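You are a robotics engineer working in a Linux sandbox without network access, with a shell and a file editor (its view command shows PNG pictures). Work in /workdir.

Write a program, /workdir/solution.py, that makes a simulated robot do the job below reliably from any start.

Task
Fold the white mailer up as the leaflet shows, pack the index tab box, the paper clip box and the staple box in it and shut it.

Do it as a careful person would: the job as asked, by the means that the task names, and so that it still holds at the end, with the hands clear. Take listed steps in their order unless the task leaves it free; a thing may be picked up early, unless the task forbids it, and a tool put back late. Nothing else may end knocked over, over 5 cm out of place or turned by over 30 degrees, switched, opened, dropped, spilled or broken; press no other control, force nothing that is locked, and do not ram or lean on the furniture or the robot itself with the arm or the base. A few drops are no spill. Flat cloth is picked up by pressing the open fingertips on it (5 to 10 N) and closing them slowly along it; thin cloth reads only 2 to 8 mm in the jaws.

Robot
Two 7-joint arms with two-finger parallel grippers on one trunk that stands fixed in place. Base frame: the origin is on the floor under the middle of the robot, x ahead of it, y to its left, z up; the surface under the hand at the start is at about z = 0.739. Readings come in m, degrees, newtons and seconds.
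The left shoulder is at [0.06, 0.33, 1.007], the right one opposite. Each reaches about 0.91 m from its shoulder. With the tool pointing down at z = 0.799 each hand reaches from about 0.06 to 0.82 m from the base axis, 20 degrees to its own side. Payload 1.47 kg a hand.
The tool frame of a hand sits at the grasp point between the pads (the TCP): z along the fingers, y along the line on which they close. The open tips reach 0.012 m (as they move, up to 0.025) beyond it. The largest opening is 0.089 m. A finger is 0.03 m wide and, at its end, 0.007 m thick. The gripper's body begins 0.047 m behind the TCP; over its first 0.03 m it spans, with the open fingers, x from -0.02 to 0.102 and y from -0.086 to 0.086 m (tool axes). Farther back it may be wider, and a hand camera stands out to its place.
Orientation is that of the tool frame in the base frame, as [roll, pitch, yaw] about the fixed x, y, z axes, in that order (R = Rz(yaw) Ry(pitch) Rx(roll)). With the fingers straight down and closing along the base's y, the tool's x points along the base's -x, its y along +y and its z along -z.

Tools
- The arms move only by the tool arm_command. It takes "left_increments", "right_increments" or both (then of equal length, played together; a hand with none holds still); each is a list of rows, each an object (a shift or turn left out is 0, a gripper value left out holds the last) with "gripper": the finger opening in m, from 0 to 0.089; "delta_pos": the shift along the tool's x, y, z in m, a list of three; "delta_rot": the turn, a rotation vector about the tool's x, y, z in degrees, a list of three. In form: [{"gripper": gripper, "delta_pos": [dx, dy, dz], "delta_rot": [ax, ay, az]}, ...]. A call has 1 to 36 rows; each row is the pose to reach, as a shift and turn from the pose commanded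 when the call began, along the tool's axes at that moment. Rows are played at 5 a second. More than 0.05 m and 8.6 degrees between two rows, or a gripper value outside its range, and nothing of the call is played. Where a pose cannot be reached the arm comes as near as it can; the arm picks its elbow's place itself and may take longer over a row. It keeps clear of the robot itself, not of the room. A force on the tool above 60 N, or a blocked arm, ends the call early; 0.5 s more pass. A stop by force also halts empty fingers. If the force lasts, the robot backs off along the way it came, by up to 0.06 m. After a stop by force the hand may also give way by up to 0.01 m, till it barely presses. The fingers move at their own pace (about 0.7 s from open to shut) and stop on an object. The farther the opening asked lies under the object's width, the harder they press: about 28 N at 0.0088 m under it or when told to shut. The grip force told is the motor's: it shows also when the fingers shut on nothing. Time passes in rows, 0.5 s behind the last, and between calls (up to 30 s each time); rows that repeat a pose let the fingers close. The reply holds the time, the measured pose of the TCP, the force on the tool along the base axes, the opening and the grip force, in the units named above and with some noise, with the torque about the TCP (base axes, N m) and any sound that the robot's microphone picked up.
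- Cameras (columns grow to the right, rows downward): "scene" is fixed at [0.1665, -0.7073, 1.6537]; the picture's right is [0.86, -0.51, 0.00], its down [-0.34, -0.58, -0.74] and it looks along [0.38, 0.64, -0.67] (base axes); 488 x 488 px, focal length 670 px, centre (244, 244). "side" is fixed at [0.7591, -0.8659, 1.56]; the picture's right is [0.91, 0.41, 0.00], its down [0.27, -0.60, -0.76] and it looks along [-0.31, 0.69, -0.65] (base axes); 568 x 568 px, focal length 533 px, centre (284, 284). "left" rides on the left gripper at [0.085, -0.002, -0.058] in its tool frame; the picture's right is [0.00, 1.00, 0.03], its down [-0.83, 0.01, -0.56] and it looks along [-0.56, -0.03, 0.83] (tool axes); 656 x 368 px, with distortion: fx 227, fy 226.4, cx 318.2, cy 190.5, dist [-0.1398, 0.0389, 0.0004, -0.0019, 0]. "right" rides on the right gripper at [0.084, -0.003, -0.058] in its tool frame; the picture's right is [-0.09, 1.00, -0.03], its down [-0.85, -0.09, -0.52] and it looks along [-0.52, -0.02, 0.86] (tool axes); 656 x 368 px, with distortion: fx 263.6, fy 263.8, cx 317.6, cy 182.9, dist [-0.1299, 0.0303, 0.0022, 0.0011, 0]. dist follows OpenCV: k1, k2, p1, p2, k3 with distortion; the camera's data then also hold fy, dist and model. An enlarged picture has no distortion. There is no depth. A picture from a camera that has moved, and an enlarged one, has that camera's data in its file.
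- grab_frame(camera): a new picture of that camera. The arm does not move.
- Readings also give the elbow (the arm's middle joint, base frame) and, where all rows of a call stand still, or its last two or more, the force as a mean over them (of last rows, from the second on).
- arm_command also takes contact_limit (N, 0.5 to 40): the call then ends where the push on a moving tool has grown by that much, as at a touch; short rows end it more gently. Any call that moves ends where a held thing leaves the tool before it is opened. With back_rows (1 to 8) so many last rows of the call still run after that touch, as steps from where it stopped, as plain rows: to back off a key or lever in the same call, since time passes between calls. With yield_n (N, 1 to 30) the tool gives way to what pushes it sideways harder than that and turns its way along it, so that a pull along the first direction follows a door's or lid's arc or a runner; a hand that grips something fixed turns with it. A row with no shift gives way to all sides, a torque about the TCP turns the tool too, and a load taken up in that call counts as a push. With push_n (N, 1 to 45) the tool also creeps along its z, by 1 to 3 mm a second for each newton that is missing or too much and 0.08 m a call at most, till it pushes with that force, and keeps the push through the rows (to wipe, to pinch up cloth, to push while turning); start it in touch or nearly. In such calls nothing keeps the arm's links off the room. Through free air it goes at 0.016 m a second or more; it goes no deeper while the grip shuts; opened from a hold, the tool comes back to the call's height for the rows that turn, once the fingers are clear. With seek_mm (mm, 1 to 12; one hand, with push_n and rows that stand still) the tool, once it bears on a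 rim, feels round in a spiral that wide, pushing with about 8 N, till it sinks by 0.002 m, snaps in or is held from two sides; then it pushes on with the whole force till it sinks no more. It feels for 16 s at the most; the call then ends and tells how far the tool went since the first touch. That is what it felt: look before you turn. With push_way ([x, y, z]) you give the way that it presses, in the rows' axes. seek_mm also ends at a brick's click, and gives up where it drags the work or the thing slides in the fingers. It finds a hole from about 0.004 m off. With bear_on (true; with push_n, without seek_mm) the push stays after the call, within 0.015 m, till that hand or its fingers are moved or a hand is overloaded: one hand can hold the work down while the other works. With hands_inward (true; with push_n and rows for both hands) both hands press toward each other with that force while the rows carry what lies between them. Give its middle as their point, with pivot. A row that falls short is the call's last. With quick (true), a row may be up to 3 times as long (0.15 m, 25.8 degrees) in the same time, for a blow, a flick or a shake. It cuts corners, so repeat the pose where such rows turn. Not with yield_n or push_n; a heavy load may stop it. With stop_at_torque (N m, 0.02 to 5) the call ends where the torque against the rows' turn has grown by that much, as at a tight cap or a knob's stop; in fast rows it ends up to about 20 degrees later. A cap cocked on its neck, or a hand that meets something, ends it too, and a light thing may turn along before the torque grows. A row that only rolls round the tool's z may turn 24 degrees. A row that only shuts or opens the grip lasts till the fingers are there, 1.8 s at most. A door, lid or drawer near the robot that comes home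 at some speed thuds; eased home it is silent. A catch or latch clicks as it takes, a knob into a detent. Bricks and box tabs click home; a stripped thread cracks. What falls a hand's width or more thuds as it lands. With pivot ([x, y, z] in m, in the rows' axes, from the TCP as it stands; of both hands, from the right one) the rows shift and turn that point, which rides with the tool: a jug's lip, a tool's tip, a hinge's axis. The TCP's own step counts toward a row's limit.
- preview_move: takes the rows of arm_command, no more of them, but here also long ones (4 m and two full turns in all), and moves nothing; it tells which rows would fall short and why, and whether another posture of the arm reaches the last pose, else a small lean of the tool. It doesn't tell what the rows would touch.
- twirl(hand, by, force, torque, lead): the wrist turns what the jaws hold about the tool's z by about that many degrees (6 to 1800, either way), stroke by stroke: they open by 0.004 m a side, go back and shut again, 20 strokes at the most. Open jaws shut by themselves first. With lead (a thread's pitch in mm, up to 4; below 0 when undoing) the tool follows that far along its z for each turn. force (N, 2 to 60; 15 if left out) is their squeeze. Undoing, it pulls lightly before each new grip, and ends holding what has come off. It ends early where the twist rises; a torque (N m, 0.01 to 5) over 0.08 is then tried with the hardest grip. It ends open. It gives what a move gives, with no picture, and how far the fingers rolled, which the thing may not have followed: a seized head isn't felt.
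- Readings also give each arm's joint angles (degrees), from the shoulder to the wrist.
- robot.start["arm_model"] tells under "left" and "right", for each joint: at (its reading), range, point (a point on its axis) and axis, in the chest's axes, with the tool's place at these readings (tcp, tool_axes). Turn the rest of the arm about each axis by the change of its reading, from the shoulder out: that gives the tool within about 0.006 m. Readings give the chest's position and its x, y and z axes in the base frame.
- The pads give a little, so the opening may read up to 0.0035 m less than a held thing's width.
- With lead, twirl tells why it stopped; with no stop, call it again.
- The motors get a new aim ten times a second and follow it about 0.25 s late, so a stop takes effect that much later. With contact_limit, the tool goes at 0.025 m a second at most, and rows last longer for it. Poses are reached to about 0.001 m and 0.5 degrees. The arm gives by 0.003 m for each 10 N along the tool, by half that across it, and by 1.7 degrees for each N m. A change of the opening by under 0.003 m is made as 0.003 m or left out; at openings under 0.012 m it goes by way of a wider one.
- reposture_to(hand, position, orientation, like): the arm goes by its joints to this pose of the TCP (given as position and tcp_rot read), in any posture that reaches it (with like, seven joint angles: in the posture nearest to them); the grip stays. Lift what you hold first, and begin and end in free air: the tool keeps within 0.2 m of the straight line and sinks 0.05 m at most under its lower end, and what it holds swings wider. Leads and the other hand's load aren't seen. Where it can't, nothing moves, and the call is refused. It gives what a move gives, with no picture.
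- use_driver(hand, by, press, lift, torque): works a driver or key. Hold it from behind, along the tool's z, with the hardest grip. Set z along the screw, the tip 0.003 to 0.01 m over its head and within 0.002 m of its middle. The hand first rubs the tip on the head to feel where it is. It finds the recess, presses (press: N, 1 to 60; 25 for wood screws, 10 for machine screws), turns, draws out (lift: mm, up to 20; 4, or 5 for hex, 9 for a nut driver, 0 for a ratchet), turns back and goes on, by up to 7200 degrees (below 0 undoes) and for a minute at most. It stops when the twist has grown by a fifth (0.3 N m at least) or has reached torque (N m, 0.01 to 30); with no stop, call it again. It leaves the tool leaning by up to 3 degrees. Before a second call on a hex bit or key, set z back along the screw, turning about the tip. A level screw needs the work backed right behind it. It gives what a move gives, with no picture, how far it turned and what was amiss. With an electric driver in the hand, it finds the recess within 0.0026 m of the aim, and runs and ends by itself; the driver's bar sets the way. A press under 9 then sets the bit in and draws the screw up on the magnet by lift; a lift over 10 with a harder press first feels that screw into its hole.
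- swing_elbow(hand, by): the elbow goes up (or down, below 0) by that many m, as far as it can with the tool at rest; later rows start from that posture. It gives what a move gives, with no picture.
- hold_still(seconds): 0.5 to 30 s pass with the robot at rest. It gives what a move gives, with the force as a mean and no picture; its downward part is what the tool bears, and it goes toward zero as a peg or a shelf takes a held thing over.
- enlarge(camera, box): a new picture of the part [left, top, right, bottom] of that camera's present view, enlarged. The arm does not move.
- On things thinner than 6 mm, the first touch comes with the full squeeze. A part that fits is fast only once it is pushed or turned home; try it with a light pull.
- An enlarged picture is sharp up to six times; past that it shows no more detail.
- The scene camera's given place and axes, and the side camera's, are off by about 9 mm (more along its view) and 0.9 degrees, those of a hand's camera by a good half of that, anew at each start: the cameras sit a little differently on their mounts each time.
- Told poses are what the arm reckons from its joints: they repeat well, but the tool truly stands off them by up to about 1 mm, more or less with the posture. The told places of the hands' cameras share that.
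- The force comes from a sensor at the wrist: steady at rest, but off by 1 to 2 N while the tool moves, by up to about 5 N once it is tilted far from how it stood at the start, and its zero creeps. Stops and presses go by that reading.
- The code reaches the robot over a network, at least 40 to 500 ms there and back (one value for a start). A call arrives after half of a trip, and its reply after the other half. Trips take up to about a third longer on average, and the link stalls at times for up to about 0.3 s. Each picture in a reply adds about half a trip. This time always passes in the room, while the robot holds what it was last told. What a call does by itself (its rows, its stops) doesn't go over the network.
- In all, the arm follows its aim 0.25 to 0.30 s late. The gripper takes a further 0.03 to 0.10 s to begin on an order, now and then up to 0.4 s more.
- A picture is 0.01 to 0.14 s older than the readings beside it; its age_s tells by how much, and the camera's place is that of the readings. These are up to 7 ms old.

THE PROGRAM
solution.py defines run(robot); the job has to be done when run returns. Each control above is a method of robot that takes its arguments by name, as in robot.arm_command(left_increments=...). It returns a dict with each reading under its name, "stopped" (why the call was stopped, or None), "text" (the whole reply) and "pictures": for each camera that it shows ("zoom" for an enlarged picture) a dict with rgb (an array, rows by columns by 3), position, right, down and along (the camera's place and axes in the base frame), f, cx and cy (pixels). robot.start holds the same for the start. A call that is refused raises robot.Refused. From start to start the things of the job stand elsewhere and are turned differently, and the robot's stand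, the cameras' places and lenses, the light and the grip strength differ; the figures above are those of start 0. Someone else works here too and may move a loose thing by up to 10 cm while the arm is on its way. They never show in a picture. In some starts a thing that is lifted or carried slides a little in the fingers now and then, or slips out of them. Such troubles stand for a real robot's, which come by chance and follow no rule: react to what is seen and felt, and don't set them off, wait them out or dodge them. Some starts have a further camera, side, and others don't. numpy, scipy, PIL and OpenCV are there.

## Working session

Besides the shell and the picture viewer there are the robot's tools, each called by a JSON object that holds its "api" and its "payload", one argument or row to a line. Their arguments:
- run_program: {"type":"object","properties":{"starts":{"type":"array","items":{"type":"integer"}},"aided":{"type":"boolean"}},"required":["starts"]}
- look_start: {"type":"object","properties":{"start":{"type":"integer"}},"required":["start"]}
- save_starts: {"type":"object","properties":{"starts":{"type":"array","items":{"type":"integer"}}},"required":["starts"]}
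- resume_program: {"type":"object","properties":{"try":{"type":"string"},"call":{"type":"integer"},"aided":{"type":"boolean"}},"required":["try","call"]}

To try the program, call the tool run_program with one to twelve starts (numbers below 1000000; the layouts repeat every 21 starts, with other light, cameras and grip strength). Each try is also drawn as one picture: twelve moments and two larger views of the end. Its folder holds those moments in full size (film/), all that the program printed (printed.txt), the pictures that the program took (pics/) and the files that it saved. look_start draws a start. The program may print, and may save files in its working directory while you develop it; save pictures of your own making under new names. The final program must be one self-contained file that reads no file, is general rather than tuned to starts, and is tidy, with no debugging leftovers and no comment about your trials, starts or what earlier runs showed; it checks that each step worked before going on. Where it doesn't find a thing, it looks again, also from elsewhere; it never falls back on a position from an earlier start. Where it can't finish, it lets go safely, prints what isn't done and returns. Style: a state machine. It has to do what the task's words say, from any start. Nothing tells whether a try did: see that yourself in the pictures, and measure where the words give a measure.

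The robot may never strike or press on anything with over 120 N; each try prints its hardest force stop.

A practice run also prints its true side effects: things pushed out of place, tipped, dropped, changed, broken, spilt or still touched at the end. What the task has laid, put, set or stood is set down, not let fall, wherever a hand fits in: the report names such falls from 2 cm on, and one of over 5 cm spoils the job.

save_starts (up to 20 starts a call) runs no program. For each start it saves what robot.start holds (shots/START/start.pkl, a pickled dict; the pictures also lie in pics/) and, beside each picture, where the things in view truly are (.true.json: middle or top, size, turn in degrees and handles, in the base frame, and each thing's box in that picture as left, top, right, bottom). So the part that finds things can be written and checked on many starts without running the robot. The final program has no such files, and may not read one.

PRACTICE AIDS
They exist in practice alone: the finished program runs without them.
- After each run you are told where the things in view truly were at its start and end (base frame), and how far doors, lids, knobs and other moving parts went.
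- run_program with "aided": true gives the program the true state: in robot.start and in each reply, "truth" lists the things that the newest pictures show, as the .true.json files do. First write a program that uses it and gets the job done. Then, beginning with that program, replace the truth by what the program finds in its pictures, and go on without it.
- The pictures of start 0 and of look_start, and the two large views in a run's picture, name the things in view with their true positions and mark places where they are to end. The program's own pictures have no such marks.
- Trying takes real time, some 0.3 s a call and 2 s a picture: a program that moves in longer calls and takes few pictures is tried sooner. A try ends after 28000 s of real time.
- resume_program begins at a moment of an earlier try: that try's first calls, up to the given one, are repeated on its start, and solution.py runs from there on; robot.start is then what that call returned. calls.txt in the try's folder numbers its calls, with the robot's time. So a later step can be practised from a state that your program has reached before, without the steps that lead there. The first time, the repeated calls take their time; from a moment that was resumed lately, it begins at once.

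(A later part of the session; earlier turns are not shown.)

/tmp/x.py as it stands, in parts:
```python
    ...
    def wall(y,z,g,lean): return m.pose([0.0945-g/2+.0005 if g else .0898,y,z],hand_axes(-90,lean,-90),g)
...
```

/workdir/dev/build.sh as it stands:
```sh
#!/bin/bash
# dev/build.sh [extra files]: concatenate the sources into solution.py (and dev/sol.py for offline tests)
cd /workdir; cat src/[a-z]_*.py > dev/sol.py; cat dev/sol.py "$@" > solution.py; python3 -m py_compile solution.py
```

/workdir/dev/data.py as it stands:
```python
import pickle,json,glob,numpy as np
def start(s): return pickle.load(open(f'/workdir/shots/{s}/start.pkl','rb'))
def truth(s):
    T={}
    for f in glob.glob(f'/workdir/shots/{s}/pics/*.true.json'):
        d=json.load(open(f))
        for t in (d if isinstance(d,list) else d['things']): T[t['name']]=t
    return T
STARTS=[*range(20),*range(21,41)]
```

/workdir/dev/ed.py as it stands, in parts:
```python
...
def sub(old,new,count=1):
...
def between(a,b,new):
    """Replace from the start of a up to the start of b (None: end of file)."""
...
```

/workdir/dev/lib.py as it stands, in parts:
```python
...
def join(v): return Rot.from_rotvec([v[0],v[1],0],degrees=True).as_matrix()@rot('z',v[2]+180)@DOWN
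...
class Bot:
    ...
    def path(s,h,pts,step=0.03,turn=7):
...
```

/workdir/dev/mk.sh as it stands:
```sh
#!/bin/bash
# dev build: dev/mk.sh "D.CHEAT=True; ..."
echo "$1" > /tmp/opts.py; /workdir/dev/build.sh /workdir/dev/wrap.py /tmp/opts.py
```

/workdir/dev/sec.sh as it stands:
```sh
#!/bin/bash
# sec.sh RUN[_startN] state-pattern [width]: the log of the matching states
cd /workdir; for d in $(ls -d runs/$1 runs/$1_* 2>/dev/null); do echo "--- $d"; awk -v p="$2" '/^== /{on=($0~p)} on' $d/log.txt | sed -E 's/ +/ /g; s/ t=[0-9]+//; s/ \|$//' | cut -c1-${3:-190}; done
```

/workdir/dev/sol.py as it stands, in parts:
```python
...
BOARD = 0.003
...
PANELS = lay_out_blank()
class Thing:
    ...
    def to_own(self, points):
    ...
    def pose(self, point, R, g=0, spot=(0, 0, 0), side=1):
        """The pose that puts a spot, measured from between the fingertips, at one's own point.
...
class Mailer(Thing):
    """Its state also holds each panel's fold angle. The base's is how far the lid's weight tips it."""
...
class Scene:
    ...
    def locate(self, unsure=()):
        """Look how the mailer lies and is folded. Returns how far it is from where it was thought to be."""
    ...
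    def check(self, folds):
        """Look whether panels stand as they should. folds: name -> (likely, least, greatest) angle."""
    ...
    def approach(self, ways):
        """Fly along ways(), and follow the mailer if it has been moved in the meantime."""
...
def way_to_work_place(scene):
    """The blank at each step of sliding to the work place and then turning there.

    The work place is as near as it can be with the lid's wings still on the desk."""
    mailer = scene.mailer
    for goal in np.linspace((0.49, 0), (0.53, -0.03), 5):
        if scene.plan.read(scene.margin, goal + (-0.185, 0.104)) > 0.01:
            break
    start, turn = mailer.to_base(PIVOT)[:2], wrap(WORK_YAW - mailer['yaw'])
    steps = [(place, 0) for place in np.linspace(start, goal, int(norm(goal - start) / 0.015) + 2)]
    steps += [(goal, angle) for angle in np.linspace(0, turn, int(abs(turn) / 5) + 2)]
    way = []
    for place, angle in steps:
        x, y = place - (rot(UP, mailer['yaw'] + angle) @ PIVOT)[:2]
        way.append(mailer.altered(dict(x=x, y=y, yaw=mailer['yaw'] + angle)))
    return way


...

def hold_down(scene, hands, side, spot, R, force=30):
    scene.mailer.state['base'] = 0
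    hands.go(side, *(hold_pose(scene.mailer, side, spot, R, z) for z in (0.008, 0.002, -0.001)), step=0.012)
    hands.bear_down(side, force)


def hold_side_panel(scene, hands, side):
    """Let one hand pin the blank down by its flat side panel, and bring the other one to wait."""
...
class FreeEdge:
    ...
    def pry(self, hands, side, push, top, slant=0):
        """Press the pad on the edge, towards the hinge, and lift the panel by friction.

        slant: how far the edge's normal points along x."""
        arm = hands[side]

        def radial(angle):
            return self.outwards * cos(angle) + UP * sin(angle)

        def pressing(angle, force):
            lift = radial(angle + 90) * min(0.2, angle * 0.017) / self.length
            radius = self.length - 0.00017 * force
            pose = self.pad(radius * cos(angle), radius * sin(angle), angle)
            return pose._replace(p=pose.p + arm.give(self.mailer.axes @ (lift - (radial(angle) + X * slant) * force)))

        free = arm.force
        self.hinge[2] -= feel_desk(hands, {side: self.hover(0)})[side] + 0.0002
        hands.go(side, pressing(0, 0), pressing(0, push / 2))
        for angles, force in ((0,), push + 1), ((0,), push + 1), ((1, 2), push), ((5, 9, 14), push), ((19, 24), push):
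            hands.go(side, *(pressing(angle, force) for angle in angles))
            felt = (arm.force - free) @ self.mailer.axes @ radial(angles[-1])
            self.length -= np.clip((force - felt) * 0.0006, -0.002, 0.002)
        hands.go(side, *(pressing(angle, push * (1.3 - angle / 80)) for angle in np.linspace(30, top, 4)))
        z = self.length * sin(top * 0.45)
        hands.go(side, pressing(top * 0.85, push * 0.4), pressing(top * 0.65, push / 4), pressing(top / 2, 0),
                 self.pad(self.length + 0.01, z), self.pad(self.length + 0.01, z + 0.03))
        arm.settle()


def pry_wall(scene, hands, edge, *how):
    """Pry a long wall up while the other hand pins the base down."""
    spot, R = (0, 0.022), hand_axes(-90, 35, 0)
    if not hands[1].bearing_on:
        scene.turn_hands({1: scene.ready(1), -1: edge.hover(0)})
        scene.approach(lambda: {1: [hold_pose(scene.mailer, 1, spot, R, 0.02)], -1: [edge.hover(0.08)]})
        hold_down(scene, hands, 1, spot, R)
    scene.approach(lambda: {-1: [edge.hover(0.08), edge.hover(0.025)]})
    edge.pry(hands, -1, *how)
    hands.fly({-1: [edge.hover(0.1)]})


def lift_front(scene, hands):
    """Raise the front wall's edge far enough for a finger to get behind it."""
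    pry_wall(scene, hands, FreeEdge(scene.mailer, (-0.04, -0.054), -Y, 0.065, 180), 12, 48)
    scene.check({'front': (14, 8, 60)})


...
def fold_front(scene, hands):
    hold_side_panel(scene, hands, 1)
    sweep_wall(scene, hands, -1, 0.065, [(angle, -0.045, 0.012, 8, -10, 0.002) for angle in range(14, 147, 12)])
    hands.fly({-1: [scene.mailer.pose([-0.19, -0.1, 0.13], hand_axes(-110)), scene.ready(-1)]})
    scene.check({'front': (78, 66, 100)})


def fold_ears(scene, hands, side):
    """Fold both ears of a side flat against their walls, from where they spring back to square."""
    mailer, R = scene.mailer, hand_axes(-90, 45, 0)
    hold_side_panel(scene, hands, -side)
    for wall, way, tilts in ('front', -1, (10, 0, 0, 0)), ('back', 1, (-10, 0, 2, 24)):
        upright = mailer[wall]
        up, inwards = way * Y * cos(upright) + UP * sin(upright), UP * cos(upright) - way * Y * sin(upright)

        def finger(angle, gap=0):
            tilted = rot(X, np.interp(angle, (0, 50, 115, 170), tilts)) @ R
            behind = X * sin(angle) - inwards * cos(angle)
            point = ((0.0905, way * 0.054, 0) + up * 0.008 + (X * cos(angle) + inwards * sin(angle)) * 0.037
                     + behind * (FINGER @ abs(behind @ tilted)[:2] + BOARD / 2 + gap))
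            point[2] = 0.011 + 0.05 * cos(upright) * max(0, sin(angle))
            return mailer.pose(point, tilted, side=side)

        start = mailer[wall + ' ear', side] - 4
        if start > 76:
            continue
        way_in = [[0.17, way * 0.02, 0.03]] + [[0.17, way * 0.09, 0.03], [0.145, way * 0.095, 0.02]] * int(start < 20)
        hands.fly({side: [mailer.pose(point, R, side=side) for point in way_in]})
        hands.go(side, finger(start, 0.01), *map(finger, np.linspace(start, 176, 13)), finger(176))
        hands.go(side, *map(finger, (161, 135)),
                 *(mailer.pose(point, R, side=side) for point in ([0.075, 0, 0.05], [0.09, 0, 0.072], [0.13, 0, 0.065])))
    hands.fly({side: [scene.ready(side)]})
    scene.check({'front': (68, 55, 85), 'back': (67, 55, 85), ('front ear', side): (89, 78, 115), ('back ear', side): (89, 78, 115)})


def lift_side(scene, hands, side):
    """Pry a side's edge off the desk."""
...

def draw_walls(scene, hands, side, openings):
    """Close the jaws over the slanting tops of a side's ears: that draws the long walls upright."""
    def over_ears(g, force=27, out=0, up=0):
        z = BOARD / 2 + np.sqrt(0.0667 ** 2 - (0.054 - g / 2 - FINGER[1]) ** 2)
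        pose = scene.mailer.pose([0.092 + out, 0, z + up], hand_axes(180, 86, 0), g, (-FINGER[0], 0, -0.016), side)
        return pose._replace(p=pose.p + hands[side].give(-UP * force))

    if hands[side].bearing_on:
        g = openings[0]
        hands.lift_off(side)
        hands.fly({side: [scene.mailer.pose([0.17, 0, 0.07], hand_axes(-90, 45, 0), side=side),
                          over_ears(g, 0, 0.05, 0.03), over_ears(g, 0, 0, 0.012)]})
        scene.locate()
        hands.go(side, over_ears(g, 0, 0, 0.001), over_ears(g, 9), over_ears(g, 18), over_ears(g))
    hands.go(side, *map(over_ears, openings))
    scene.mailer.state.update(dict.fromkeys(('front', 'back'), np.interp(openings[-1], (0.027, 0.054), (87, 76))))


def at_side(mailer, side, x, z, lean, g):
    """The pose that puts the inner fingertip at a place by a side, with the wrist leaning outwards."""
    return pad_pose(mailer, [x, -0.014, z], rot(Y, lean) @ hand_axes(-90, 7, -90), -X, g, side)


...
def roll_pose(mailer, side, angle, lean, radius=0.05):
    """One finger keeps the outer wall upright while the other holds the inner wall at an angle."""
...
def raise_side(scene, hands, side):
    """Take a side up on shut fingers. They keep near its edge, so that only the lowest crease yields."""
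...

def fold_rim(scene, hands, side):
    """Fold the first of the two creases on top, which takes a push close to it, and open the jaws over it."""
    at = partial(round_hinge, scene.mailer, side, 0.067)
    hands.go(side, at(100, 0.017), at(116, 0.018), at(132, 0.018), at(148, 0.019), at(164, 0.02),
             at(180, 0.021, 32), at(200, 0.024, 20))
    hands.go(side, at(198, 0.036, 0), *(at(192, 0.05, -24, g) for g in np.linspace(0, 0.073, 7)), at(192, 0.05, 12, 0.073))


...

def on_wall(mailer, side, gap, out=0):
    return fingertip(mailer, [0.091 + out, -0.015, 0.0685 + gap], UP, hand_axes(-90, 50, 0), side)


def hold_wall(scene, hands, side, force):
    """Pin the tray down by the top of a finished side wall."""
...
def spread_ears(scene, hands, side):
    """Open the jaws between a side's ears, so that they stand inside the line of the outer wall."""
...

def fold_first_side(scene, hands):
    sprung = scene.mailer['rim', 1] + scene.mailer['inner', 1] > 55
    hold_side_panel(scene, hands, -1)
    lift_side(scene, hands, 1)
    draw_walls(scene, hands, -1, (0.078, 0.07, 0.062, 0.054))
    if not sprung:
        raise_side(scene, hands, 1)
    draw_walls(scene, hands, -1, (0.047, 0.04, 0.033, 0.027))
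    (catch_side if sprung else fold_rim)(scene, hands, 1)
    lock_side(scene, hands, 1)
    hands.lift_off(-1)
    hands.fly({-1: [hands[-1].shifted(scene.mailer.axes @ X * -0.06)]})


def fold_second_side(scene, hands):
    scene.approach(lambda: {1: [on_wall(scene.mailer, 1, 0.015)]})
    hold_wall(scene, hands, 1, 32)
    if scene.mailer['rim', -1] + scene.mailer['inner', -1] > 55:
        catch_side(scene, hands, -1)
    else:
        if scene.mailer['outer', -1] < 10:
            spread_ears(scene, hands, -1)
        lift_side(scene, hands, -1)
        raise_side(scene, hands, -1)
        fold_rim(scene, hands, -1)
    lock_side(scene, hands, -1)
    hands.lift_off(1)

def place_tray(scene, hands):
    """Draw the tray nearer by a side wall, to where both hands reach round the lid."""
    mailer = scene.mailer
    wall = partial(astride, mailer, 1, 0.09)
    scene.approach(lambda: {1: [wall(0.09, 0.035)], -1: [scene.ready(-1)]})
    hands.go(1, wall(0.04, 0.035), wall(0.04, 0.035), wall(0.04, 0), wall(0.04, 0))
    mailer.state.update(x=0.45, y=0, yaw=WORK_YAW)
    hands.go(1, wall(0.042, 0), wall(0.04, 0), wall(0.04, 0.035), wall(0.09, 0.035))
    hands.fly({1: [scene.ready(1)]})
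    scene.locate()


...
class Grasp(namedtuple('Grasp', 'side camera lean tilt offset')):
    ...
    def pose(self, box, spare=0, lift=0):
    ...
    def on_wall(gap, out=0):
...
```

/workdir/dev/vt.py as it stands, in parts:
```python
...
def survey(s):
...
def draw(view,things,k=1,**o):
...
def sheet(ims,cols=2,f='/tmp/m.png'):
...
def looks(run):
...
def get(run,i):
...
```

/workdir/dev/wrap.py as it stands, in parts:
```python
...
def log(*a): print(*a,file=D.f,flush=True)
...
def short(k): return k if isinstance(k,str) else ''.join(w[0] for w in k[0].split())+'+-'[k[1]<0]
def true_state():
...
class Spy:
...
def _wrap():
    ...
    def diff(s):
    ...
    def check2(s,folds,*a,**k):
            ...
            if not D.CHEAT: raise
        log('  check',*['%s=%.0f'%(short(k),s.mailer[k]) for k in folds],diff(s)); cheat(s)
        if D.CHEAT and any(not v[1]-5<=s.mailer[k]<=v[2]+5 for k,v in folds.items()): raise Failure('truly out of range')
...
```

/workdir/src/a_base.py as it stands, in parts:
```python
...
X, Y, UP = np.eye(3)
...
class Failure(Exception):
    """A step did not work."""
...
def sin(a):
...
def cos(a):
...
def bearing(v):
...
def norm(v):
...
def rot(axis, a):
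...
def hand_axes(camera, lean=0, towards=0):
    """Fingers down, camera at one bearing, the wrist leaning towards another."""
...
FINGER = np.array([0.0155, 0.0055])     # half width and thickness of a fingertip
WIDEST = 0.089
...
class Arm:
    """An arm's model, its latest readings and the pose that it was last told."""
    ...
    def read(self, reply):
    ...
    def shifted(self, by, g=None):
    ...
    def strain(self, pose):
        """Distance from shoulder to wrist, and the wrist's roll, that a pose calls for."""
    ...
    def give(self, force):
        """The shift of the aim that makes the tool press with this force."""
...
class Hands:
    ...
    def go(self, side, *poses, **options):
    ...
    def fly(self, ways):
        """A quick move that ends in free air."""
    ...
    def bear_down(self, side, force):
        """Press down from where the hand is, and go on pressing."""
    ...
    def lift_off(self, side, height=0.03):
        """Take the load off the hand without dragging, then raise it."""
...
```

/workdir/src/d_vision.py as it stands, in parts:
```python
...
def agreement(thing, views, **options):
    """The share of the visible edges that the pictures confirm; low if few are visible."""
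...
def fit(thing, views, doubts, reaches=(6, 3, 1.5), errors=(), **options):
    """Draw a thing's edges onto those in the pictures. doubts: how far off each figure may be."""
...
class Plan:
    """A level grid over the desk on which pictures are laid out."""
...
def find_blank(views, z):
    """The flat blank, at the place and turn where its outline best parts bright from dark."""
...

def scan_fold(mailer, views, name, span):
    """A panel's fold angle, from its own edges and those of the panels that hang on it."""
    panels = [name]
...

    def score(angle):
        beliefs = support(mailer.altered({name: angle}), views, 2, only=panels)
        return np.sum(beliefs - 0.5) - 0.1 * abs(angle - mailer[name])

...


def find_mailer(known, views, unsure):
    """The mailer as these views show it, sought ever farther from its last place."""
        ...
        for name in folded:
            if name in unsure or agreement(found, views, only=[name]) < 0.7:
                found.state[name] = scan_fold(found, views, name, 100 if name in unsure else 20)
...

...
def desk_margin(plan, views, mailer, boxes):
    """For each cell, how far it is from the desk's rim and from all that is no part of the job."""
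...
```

```bash
cd /workdir
python3 - <<'EOF'
import sys; sys.path.insert(0,'/workdir/dev')
from vt import *
for run in ['079_start0','079_start2']+['084_start%d'%s for s in (110,112,117,121)]:
    idx=[i for i,L in enumerate(looks(run)) if L['state']=='lock the first side'][:4]
    out=[]
    for i in idx[2:]:
        V,m,t,L=get(run,i)
        f=find_mailer(m,V,('front','back',('outer',1)))
        out.append('y%+.1f f %.1f/%.1f b %.1f/%.1f l %.1f/%.1f'%(t.to_own(f.origin)[1]*1000,f['front'],t['front'],f['back'],t['back'],f['lid'],t['lid']))
    print(run,' | '.join(out))
sheet([draw(v,[f]) for v in V])
EOF
```

```text
079_start0 y+0.2 f 65.7/66.3 b 73.2/66.5 l -5.7/4.2 | y+1.5 f 77.3/78.5 b 84.8/79.9 l -2.5/4.2
079_start2 y+1.0 f 65.1/65.4 b 72.7/65.6 l -7.1/4.2 | y+0.7 f 71.6/72.0 b 88.0/81.2 l -6.8/4.1
084_start110 y-1.5 f 65.6/65.6 b 57.1/58.3 l 3.2/2.1 | y-0.3 f 85.6/84.7 b 78.0/78.3 l 3.3/1.7
084_start112 y+0.2 f 69.9/69.7 b 57.4/57.6 l 2.2/2.1 | y+0.6 f 88.4/87.0 b 78.6/77.3 l 1.1/2.1
084_start117 y+0.1 f 67.8/67.9 b 57.6/58.7 l 10.2/8.5 | y+0.5 f 84.4/83.7 b 76.8/76.9 l 9.6/8.5
084_start121 y+1.2 f 67.3/68.0 b 56.1/57.1 l 7.2/5.5 | y+1.5 f 85.2/85.2 b 76.1/76.3 l 7.2/5.4
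```

View /tmp/m.png

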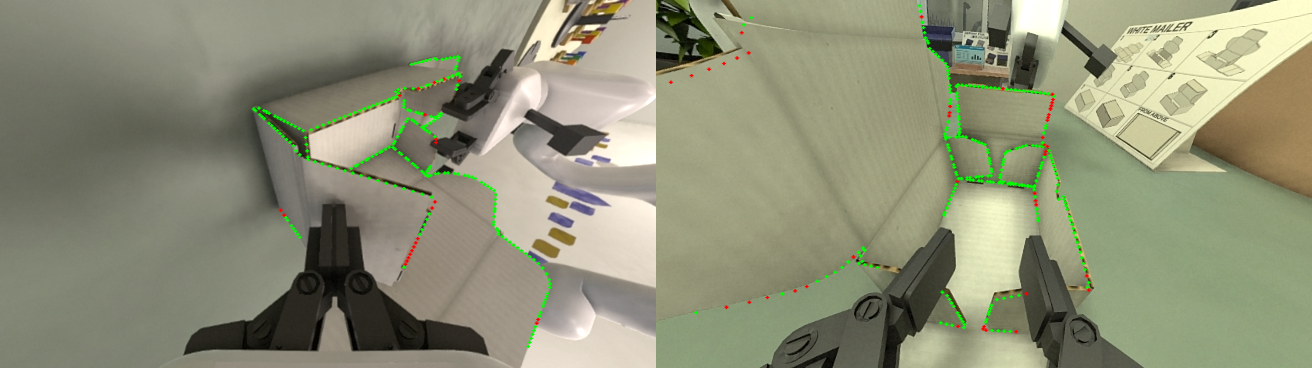

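```bash
cd /workdir; dev/sec.sh 084_start110 'lift the back' 150 | grep -vE 'hold_|bear' | head -24; python3 - <<'EOF'
import sys; sys.path.insert(0,'/workdir/dev')
from vt import *
S=start(0); arm=Arm('right',S)
print('goal x needed for -x wing / +x wing')
for s in STARTS[:20]:
    try: M,V=survey(s)
    except Exception: continue
    m=find_blank(V[:2]+V[6:],.74); fit(m,V,dict(x=0.02, y=0.02, z=0.01, yaw=3), (12, 8, 5, 3, 1.5, 1.5),[M[1],M[-1]])
    plan=Plan(m['z'],.005); mg=desk_margin(plan,V,m,[])
    print(s,[min(x for x in np.arange(.15,.5,.005) if plan.read(mg,np.array([x,y]))>0).round(3).item() for y in (-.104,0,.104)],end='; ')
print()
m=Mailer(.55,0,.735,90); way=-1; out=-Y
for x in (-.045,.03):
  for lean,sw in ((8,-10),(8,-20),(4,-20),(4,-30),(8,-35)):
    r=[]
    for angle,dz,press in ((14,.06,-.015),(14,0,-.012),(40,0,0),(70,0,0)):
        R = rot(X, -way * lean) @ hand_axes(180, sw, 0)
        p=m.pose(np.array([x,-.054,0])+(out*cos(angle)+UP*sin(angle))*.065+out*(.0055-press)+UP*(dz-.012),R)
        r.append(arm.strain(p)[0]*1000)
    print(x,lean,sw,np.round(r))
EOF
```

```text
--- runs/084_start110
== lift the back wall call 243
#244 approach R(-92.3 178.1 27.3) F(-0 1 0) o80.0
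 look29 0.92 err(-1.0 1.3 0.5) 
#247 feel_desk R(-93.0 177.9 6.1) F(-1 1 0) o80.0
#248 feel_desk R(-92.8 178.1 3.9) F(-1 0 0) o80.0
#249 feel_desk R(-92.1 177.6 3.4) F(-0 1 -0) o80.0
#250 feel_desk R(-93.1 177.4 2.5) F(-0 1 -0) o80.0
#251 feel_desk R(-92.9 177.7 1.6) F(-1 1 -0) o80.0
#252 feel_desk R(-92.7 177.5 1.4) F(-2 1 2) o80.4
#253 pry R(-92.8 170.3 1.2) F(-2 6 0) o81.2/3
#254 pry R(-92.3 169.6 1.2) F(-1 11 1) o82.0/6
#255 pry R(-92.4 170.6 1.0) F(-1 2 1) o80.8/2 stopped in row 1 (right hand): the held thing left the tool
#256 pry R(-92.3 169.7 1.1) F(-3 10 2) o82.4/6
#257 pry R(-92.9 169.8 5.5) F(-2 9 -0) o81.6/4
#258 pry R(-92.8 164.8 37.8) F(-4 9 1) o82.0/5 | back=8 w-=2 lid=8
#259 pry R(-93.5 155.6 63.2) F(-3 7 1) o81.6/4 | back=15 lid=14
#260 pry R(-97.6 103.3 124.2) F(-0 1 0) o80.0 | back=1 lid=1
#261 pry R(-93.1 180.4 94.3) F(-1 1 0) o80.0
#262 pry_wall R(-93.2 177.6 100.8) F(-0 1 0) o80.0
#263 approach R(-146.4 0.2 26.4) F(-1 0 0)
 look30 0.85 err(0.7 -0.4 -0.1) 
#268 lift_off L(0.1 21.5 30.9) F(0 0 0)
 look31 0.86 err(0.5 -0.5 -0.2) 
goal x needed for -x wing / +x wing
8 [0.255, 0.285, 0.305]; 11 [0.24, 0.26, 0.28]; 12 [0.235, 0.23, 0.225]; 19 [0.275, 0.275, 0.28]; 
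-0.045 8 -10 [633. 627. 604. 580.]
-0.045 8 -20 [616. 612. 587. 562.]
-0.045 4 -20 [599. 595. 570. 545.]
-0.045 4 -30 [586. 583. 558. 531.]
-0.045 8 -35 [595. 594. 568. 540.]
0.03 8 -10 [661. 656. 634. 610.]
0.03 8 -20 [640. 636. 613. 588.]
0.03 4 -20 [624. 620. 597. 572.]
0.03 4 -30 [607. 605. 580. 554.]
0.03 8 -35 [614. 613. 587. 561.]
```

```bash
cd /workdir; for s in 112 117; do dev/sec.sh 084_start$s 'lock the first' 150 | awk 'f{print} /FAILURE/{f++; if(f==2) exit}' | grep -v -E 'feel_desk|pry|hold_|approach|unwind|turn_h|rise|study|lift_off|bear_d'; echo; done
```

```text
#299 let_go L(88.3 -20.6 185.6) F(-0 0 -0) | back=90
#300 let_go R(-149.0 1.9 102.0) F(1 0 0) o52.8 | be-=73 fe-=70 r+=46
 look36 0.80 err(-1.3 -0.5 0.1) front=77/92 back=74/90
== lock the first side call 309
 look37 0.73 err(-1.0 -0.5 -0.0) back=74/90 o+=45/51 r+=51/46
#317 draw_walls R(-74.5 -1.0 94.1) F(0 0 0) o77.4
 look38 0.73 err(-2.0 -1.3 0.0) o+=45/51 r+=52/46
#320 draw_walls R(-76.3 -0.4 78.6) F(-1 -1 24) o77.4 | back=77 be-=70
#321 draw_walls R(-76.9 -0.7 74.3) F(-2 0 20) o53.1 | front=90 back=92 be-=65 fe-=68
#322 draw_walls R(-74.1 5.0 73.0) F(-3 9 33) o28.8/5 | front=80 be-=75 fe-=72
#323 catch_side L(163.8 -13.1 88.4) F(-0 -0 0) o73.3
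#324 catch_side L(81.6 -13.9 55.8) F(4 3 3) o78.4/7 | fe+=94 o+=67 r+=25 i+=89
#325 lock_side L(67.9 -16.6 47.3) F(-12 5 18) o85.1/16 | x=532 front=84 fe+=121 be-=78 o+=79 r+=14 i+=99
#326 lock_side L(67.2 -17.1 46.0) F(-6 12 36) o87.7/15 | r+=7 i+=105
#327 lock_side L(67.2 -17.1 44.6) F(-17 10 33) o87.0/15
#328 lock_side L(57.6 -20.4 38.5) F(-1 0 -1) o89.0 stopped in row 2 (left hand): the force on the tool passed its limit at 66 N (the readings are from
!! FAILURE lock the first side : an arm was stopped: stopped in row 2 (left hand): the force on the tool passed its limit at 66 N (the readings are fr

#319 let_go L(88.1 -20.9 186.1) F(-0 -0 -0) | back=89 lid=7
#320 let_go R(-148.8 1.0 102.9) F(-0 -0 -0) o48.8 | fe-=70 r+=43 be-=70
 look38 0.84 err(0.0 -0.6 0.5) front=78/92 back=75/89 r+=48/43
== lock the first side call 329
 look39 0.82 err(0.3 -0.4 0.5) front=78/92 r+=47/43
#337 draw_walls R(-75.1 -0.4 93.2) F(-1 0 0) o78.5
 look40 0.78 err(-1.2 -1.3 0.2) r+=47/43
#340 draw_walls R(-77.4 -1.1 78.5) F(-1 -1 22) o78.5 | be-=64 back=80
#341 draw_walls R(-76.3 -0.7 74.5) F(-1 -1 21) o50.0 | front=92 be-=67 back=92 lid=2
#342 draw_walls R(-73.7 5.5 73.9) F(-3 11 36) o29.2/5 | x=522 fe-=73 front=78 be-=74
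#343 catch_side L(154.8 -13.8 95.2) F(1 1 1) o73.3
#344 catch_side L(83.5 -15.8 54.4) F(7 -1 2) o74.9/4 | x=524 i+=82 r+=31 o+=66 fe+=94
#345 lock_side L(87.3 -18.3 33.5) F(9 0 13) o62.5/11 | x=526 y=-3 yaw=87 i+=93 r+=20 o+=75 be-=80 fe+=116
#346 lock_side L(85.4 -18.0 23.8) F(12 3 19) o60.8/9 | i+=95 r+=17 fe+=120
#347 lock_side L(85.2 -18.1 23.6) F(-0 -2 15) o61.2/9 | i+=90 r+=22
#348 lock_side L(72.6 -17.4 18.5) F(15 1 13) o74.3/9 | front=84 o+=80 fe+=128
#349 lock_side L(73.4 -15.9 19.0) F(6 -2 5) o72.0/8
#350 lock_side L(66.2 -16.7 20.2) F(16 3 20) o78.8 | i+=87 r+=25 front=87 o+=83 fe+=137
#351 lock_side L(69.3 -16.1 20.0) F(8 -2 7) o73.6/10
#352 lock_side L(65.2 -16.7 20.4) F(16 4 19) o79.2 | i+=85 r+=27
#353 lock_side L(66.4 -16.1 19.7) F(5 -3 5) o77.2/9 | be-=82
#354 lock_side L(62.5 -19.4 21.1) F(15 1 21) o79.6 | x=528 y=-6 be-=84
#355 lock_side L(66.5 -16.4 20.1) F(8 -2 8) o74.3/10 | i+=82 r+=30
#356 lock_side L(63.0 -16.7 20.2) F(15 4 21) o79.2
#357 lock_side L(68.6 -15.7 19.4) F(9 0 8) o70.7/10 | i+=81 r+=32 front=89
#358 lock_side L(63.3 -14.8 19.7) F(11 5 18) o79.2/4 | fe+=133
#359 lock_side L(66.9 -14.4 19.3) F(5 0 7) o73.3/9
#360 lock_side L(62.7 -15.0 19.5) F(14 7 20) o79.2
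#361 lock_side L(67.4 -14.9 19.0) F(7 -0 6) o72.4/9 | r+=34
#362 lock_side L(62.6 -14.3 19.8) F(14 7 20) o79.2 | fe+=131
#363 lock_side L(68.3 -14.3 19.0) F(7 1 8) o70.4/10 | i+=79
#364 lock_side L(62.7 -14.2 19.3) F(11 4 18) o79.2/6
#365 lock_side L(68.8 -13.9 18.9) F(7 0 8) o69.7/10 | fe+=129
#366 lock_side L(63.0 -14.3 18.4) F(10 4 16) o78.8/8
#367 lock_side L(75.9 -12.5 23.2) F(-0 1 7) o58.0/6 stopped in row 3 (left hand): the held thing left the tool | i+=81 fe+=122
#368 lock_side L(85.6 -12.0 48.0) F(1 -0 3) o49.7 stopped in row 4 (left hand): the held thing left the tool | i+=74 r+=39 o+=78 fe+=94
#369 lock_side L(81.7 -11.4 81.6) F(-0 -0 0) o50.8 | x=525 yaw=89 i+=64 r+=37 o+=52 fe+=90
#370 lock_side L(92.9 -13.1 71.7) F(5 -1 3) o11.2/24 | x=523 y=-29 yaw=87 i+=60 r+=48 o+=22 be-=94 back=88
#371 lock_side L(97.1 -6.2 47.9) F(5 -4 4) o11.2/24 | x=520 i+=70 r+=58 o+=1
#372 lock_side L(90.8 -12.6 84.2) F(2 -1 2) o9.5/24 | y=-32 fe-=75 i+=54 r+=40 o+=29 be-=98
!! FAILURE lock the first side : the tabs did not click home
```

```bash
cd /workdir; PYTHONPATH=dev python3 - <<'EOF'
from ed import *
# work place
sub("np.linspace((0.49, 0), (0.53, -0.03), 5)","np.linspace((0.49, -0.01), (0.52, -0.04), 5)")
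sub("goal + (-0.185, 0.104)","goal + (-0.185, -0.104)")
sub("with the lid's wings still on the desk","with the lid's right wing still on the desk")
sub("spot, R, force=30):","spot, R):"); sub("    hands.bear_down(side, force)\n","    hands.bear_down(side, 38)\n")
# pry
sub("radius = self.length - 0.00017 * force","radius = self.length * (1 - 0.014 * min(angle / 30, 1) ** 2) - 0.00017 * force")
sub("pressing(angle, push * (1.3 - angle / 80)) for angle in np.linspace(30, top, 4)","pressing(angle, push * (1.35 - angle / 80)) for angle in np.linspace(30, top, 4)")
sub("spot, R = (0, 0.022), hand_axes(-90, 35, 0)","spot, R = (0, 0.03), hand_axes(-90, 35, 0)")
sub("-Y, 0.065, 180), 12, 48)","-Y, 0.065, 180), 11.5, 52)")
sub("[(angle, -0.045, 0.012, 8, -10, 0.002) for angle in range(14, 147, 12)]","[(angle, 0.03, min(0.008 + angle / 15000, 0.012), 7, -20, 0.001)\n                                        for angle in range(14, 147, 12)]")
# ears
sub("upright = mailer[wall]\n","upright = max(mailer[wall], 76)\n")
sub("        hands.fly({side: [mailer.pose(point, R, side=side) for point in way_in]})","        scene.approach(lambda: {side: [mailer.pose(point, R, side=side) for point in way_in]})")
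sub("'front': (68, 55, 85), 'back': (67, 55, 85), ('front ear', side): (89, 78, 115), ('back ear', side): (89, 78, 115)})",
    "'front': (68, 46, 90), 'back': (67, 46, 90),\n                 ('front ear', side): (89, 78, 115), ('back ear', side): (89, 78, 115)})")
# vision
between("def scan_fold(","    def score(angle):",'''def branch(name):
    """A panel and all that hang on it."""
    return [name] + [leaf for other, panel in PANELS.items() if panel.parent == name for leaf in branch(other)]


def scan_fold(mailer, views, name, span):
    """A panel's fold angle, from the edges of its branch."""
''')
sub("views, 2, only=panels)","views, 2, only=branch(name))")
sub("agreement(found, views, only=[name]) < 0.7","agreement(found, views, only=branch(name)) < 0.7")
# walls
between("def draw_walls(","def at_side(",'''class EarGrip:
    """The right hand's jaws, level on the slanting tops of its ears. Closing, they draw the long walls up."""

    def __init__(self, scene, hands):
        self.scene, self.hands, self.force = scene, hands, 27
        hands.lift_off(-1)
        scene.approach(lambda: {-1: [scene.mailer.pose([0.17, 0, 0.07], hand_axes(-90, 45, 0), side=-1),
                                     self.pose(self.walls(), 0, (0.05, 0, 0.03)), self.pose(self.walls(), 0, UP * 0.012)]})
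        self.drawn = self.walls()
        hands.go(-1, *(self.pose(self.drawn, force) for force in np.linspace(-2, self.force, 4)))

    def walls(self):
        return np.array([self.scene.mailer['front'], self.scene.mailer['back']])

    def pose(self, walls, force, shift=0):
        a, b = np.c_[[0.092] * 2, (0.054 + 0.054 * cos(walls) - 0.039 * sin(walls)) * (-1, 1),
                     BOARD / 2 + 0.054 * sin(walls) + 0.039 * cos(walls)] + shift
        R = rot(X, bearing((b - a)[1:])) @ hand_axes(180, 86, 0)
        pose = self.scene.mailer.pose((a + b) / 2, R, min(norm(b - a) - 2 * FINGER[1], WIDEST), (-FINGER[0], 0, -0.016), -1)
        return pose._replace(p=pose.p + self.hands[-1].give(-UP * force))

    def draw(self, goal, leeway):
        """Draw till both walls are seen to stand at this angle."""
        for _ in range(4):
            lack = goal - self.walls()
            if abs(lack).max() < leeway:
                return
            steps = np.linspace(self.drawn, np.minimum(self.drawn + lack, 99), max(int(abs(lack.sum()) / 5), 1) + 1)
            self.hands.go(-1, *(self.pose(walls, self.force) for walls in steps[1:]))
            self.drawn = steps[-1]
            self.scene.check(dict.fromkeys(('front', 'back'), (goal, 46, 100)))


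''')
between("def fold_rim(","def on_wall(mailer",'''def sprung(mailer, side):
    """Whether a side has been rolled and has come open again."""
    return mailer['rim', side] + mailer['inner', side] > 55


def fold_rim(scene, hands, side):
    """Fold the first of the two creases on top, which takes a push close to it, and open the jaws over it."""
    mailer = scene.mailer
    low, at = partial(round_hinge, mailer, side, 0), partial(round_hinge, mailer, side, 0.067)
    if sprung(mailer, side):
        outer = np.clip(mailer['outer', side] - 15, 20, 60)
        hands.fly({side: [low(70, 0.15, g=hands[side].aim.g), low(outer, 0.12), low(outer, 0.12)]})
        hands.go(side, *(low(angle, 0.065) for angle in np.linspace(outer, 84, 6)), low(91, 0.0705), low(95, 0.06))
    else:
        hands.go(side, at(100, 0.017), at(116, 0.018), at(132, 0.018), at(148, 0.019), at(164, 0.02), at(180, 0.021, 32))
    hands.go(side, at(200, 0.024, 20))
    hands.go(side, at(198, 0.036, 0), *(at(192, 0.05, -24, g) for g in np.linspace(0, 0.073, 7)), at(192, 0.05, 12, 0.073))


def roll_side(scene, hands, side):
    """Roll the inner wall over the ears and pinch it upright. Returns whether its tabs have caught."""
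    mailer, arm = scene.mailer, hands[side]
    wall, thickness = partial(astride, mailer, side), 0.024
    hands.go(side, *(roll_pose(mailer, side, *key) for key in ((198, 12), (210, 8), (225, 4), (240, 0), (252, 0))))
    if arm.pose.p[2] > arm.aim.p[2] + 0.007:
        raise Failure('the inner wall is jammed')
    hands.go(side, wall(0.08, 0.025, 0.034), wall(0.08, 0.009, 0.034))
    for _ in range(6):
        hands.go(side, *[wall(0.0945 - max(thickness - 0.014, 0.0095) / 2, 0.009, 0)] * 2)
        thickness = min(arm.pose.g, 0.03)
        hands.go(side, wall(0.0945 - thickness / 2, 0.009, thickness + 0.004))
        if thickness < 0.0105:
            break
    hands.go(side, wall(0.088, 0.013, 0.032), wall(0.082, 0.016, 0.05), wall(0.082, 0.016, 0.05), wall(0.082, 0.083, 0.05))
    angles = {('outer', side): 90, ('rim', side): 80, ('inner', side): 100}
    mailer.state.update(angles)
    scene.locate(angles)
    return sum(mailer[name] for name in angles) > 250


def lock_side(scene, hands, side, steady=lambda: None):
    """Roll a side and press its tabs into their slots."""
    mailer, arm = scene.mailer, hands[side]
    wall = partial(astride, mailer, side, 0.088)
    for _ in range(3):
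        hands.heard = ''
        steady()
        fold_rim(scene, hands, side)
        if roll_side(scene, hands, side) or 'click' in hands.heard:
            hands.go(side, *[wall(0.083, 0)] * 3, wall(0.072, 0))
            hands.go(side, arm.shifted(arm.give(-UP * 42)), step=0.003)
            hands.go(side, wall(0.071, 0), wall(0.086, 0))
        if 'click' in hands.heard:
            angles = {'front': 89, 'back': 89, ('front ear', side): 90, ('back ear', side): 90,
                      ('outer', side): 90, ('rim', side): 94, ('inner', side): 86}
            mailer.state.update(angles)
            return mailer.locked.update(angles)
        hands.fly({side: [wall(0.14, 0.05)]})
        scene.check({('outer', side): (52, 25, 100), ('rim', side): (46, -30, 130), ('inner', side): (56, 10, 130)})
    raise Failure('the tabs did not click home')


''')
between("def fold_first_side(","def place_tray(",'''def fold_first_side(scene, hands):
    """The rim comes down only if both long walls stand within two degrees or so of their final angle."""
    hold_side_panel(scene, hands, -1)
    lift_side(scene, hands, 1)
    grip = EarGrip(scene, hands)
    grip.draw(80, 5)
    if not sprung(scene.mailer, 1):
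        raise_side(scene, hands, 1)
    lock_side(scene, hands, 1, partial(grip.draw, 88.3, 1.3))
    hands.lift_off(-1)
    hands.fly({-1: [hands[-1].shifted(scene.mailer.axes @ X * -0.06)]})


def fold_second_side(scene, hands):
    scene.approach(lambda: {1: [on_wall(scene.mailer, 1, 0.015)]})
    hold_wall(scene, hands, 1, 36)
    if not sprung(scene.mailer, -1):
        if scene.mailer['outer', -1] < 10:
            spread_ears(scene, hands, -1)
        lift_side(scene, hands, -1)
        raise_side(scene, hands, -1)
    lock_side(scene, hands, -1)
    hands.lift_off(1)


''')
sub("log('  check',*['%s=%.0f'%(short(k),s.mailer[k]) for k in folds],diff(s))","log('  check',*['%s=%.0f/%.0f'%(short(k),s.mailer[k],true_state().get(k,0)) for k in folds])")
EOF
dev/mk.sh "D.UNTIL='place the tray'; ATTEMPTS=2"
```

```text
(no output)
```

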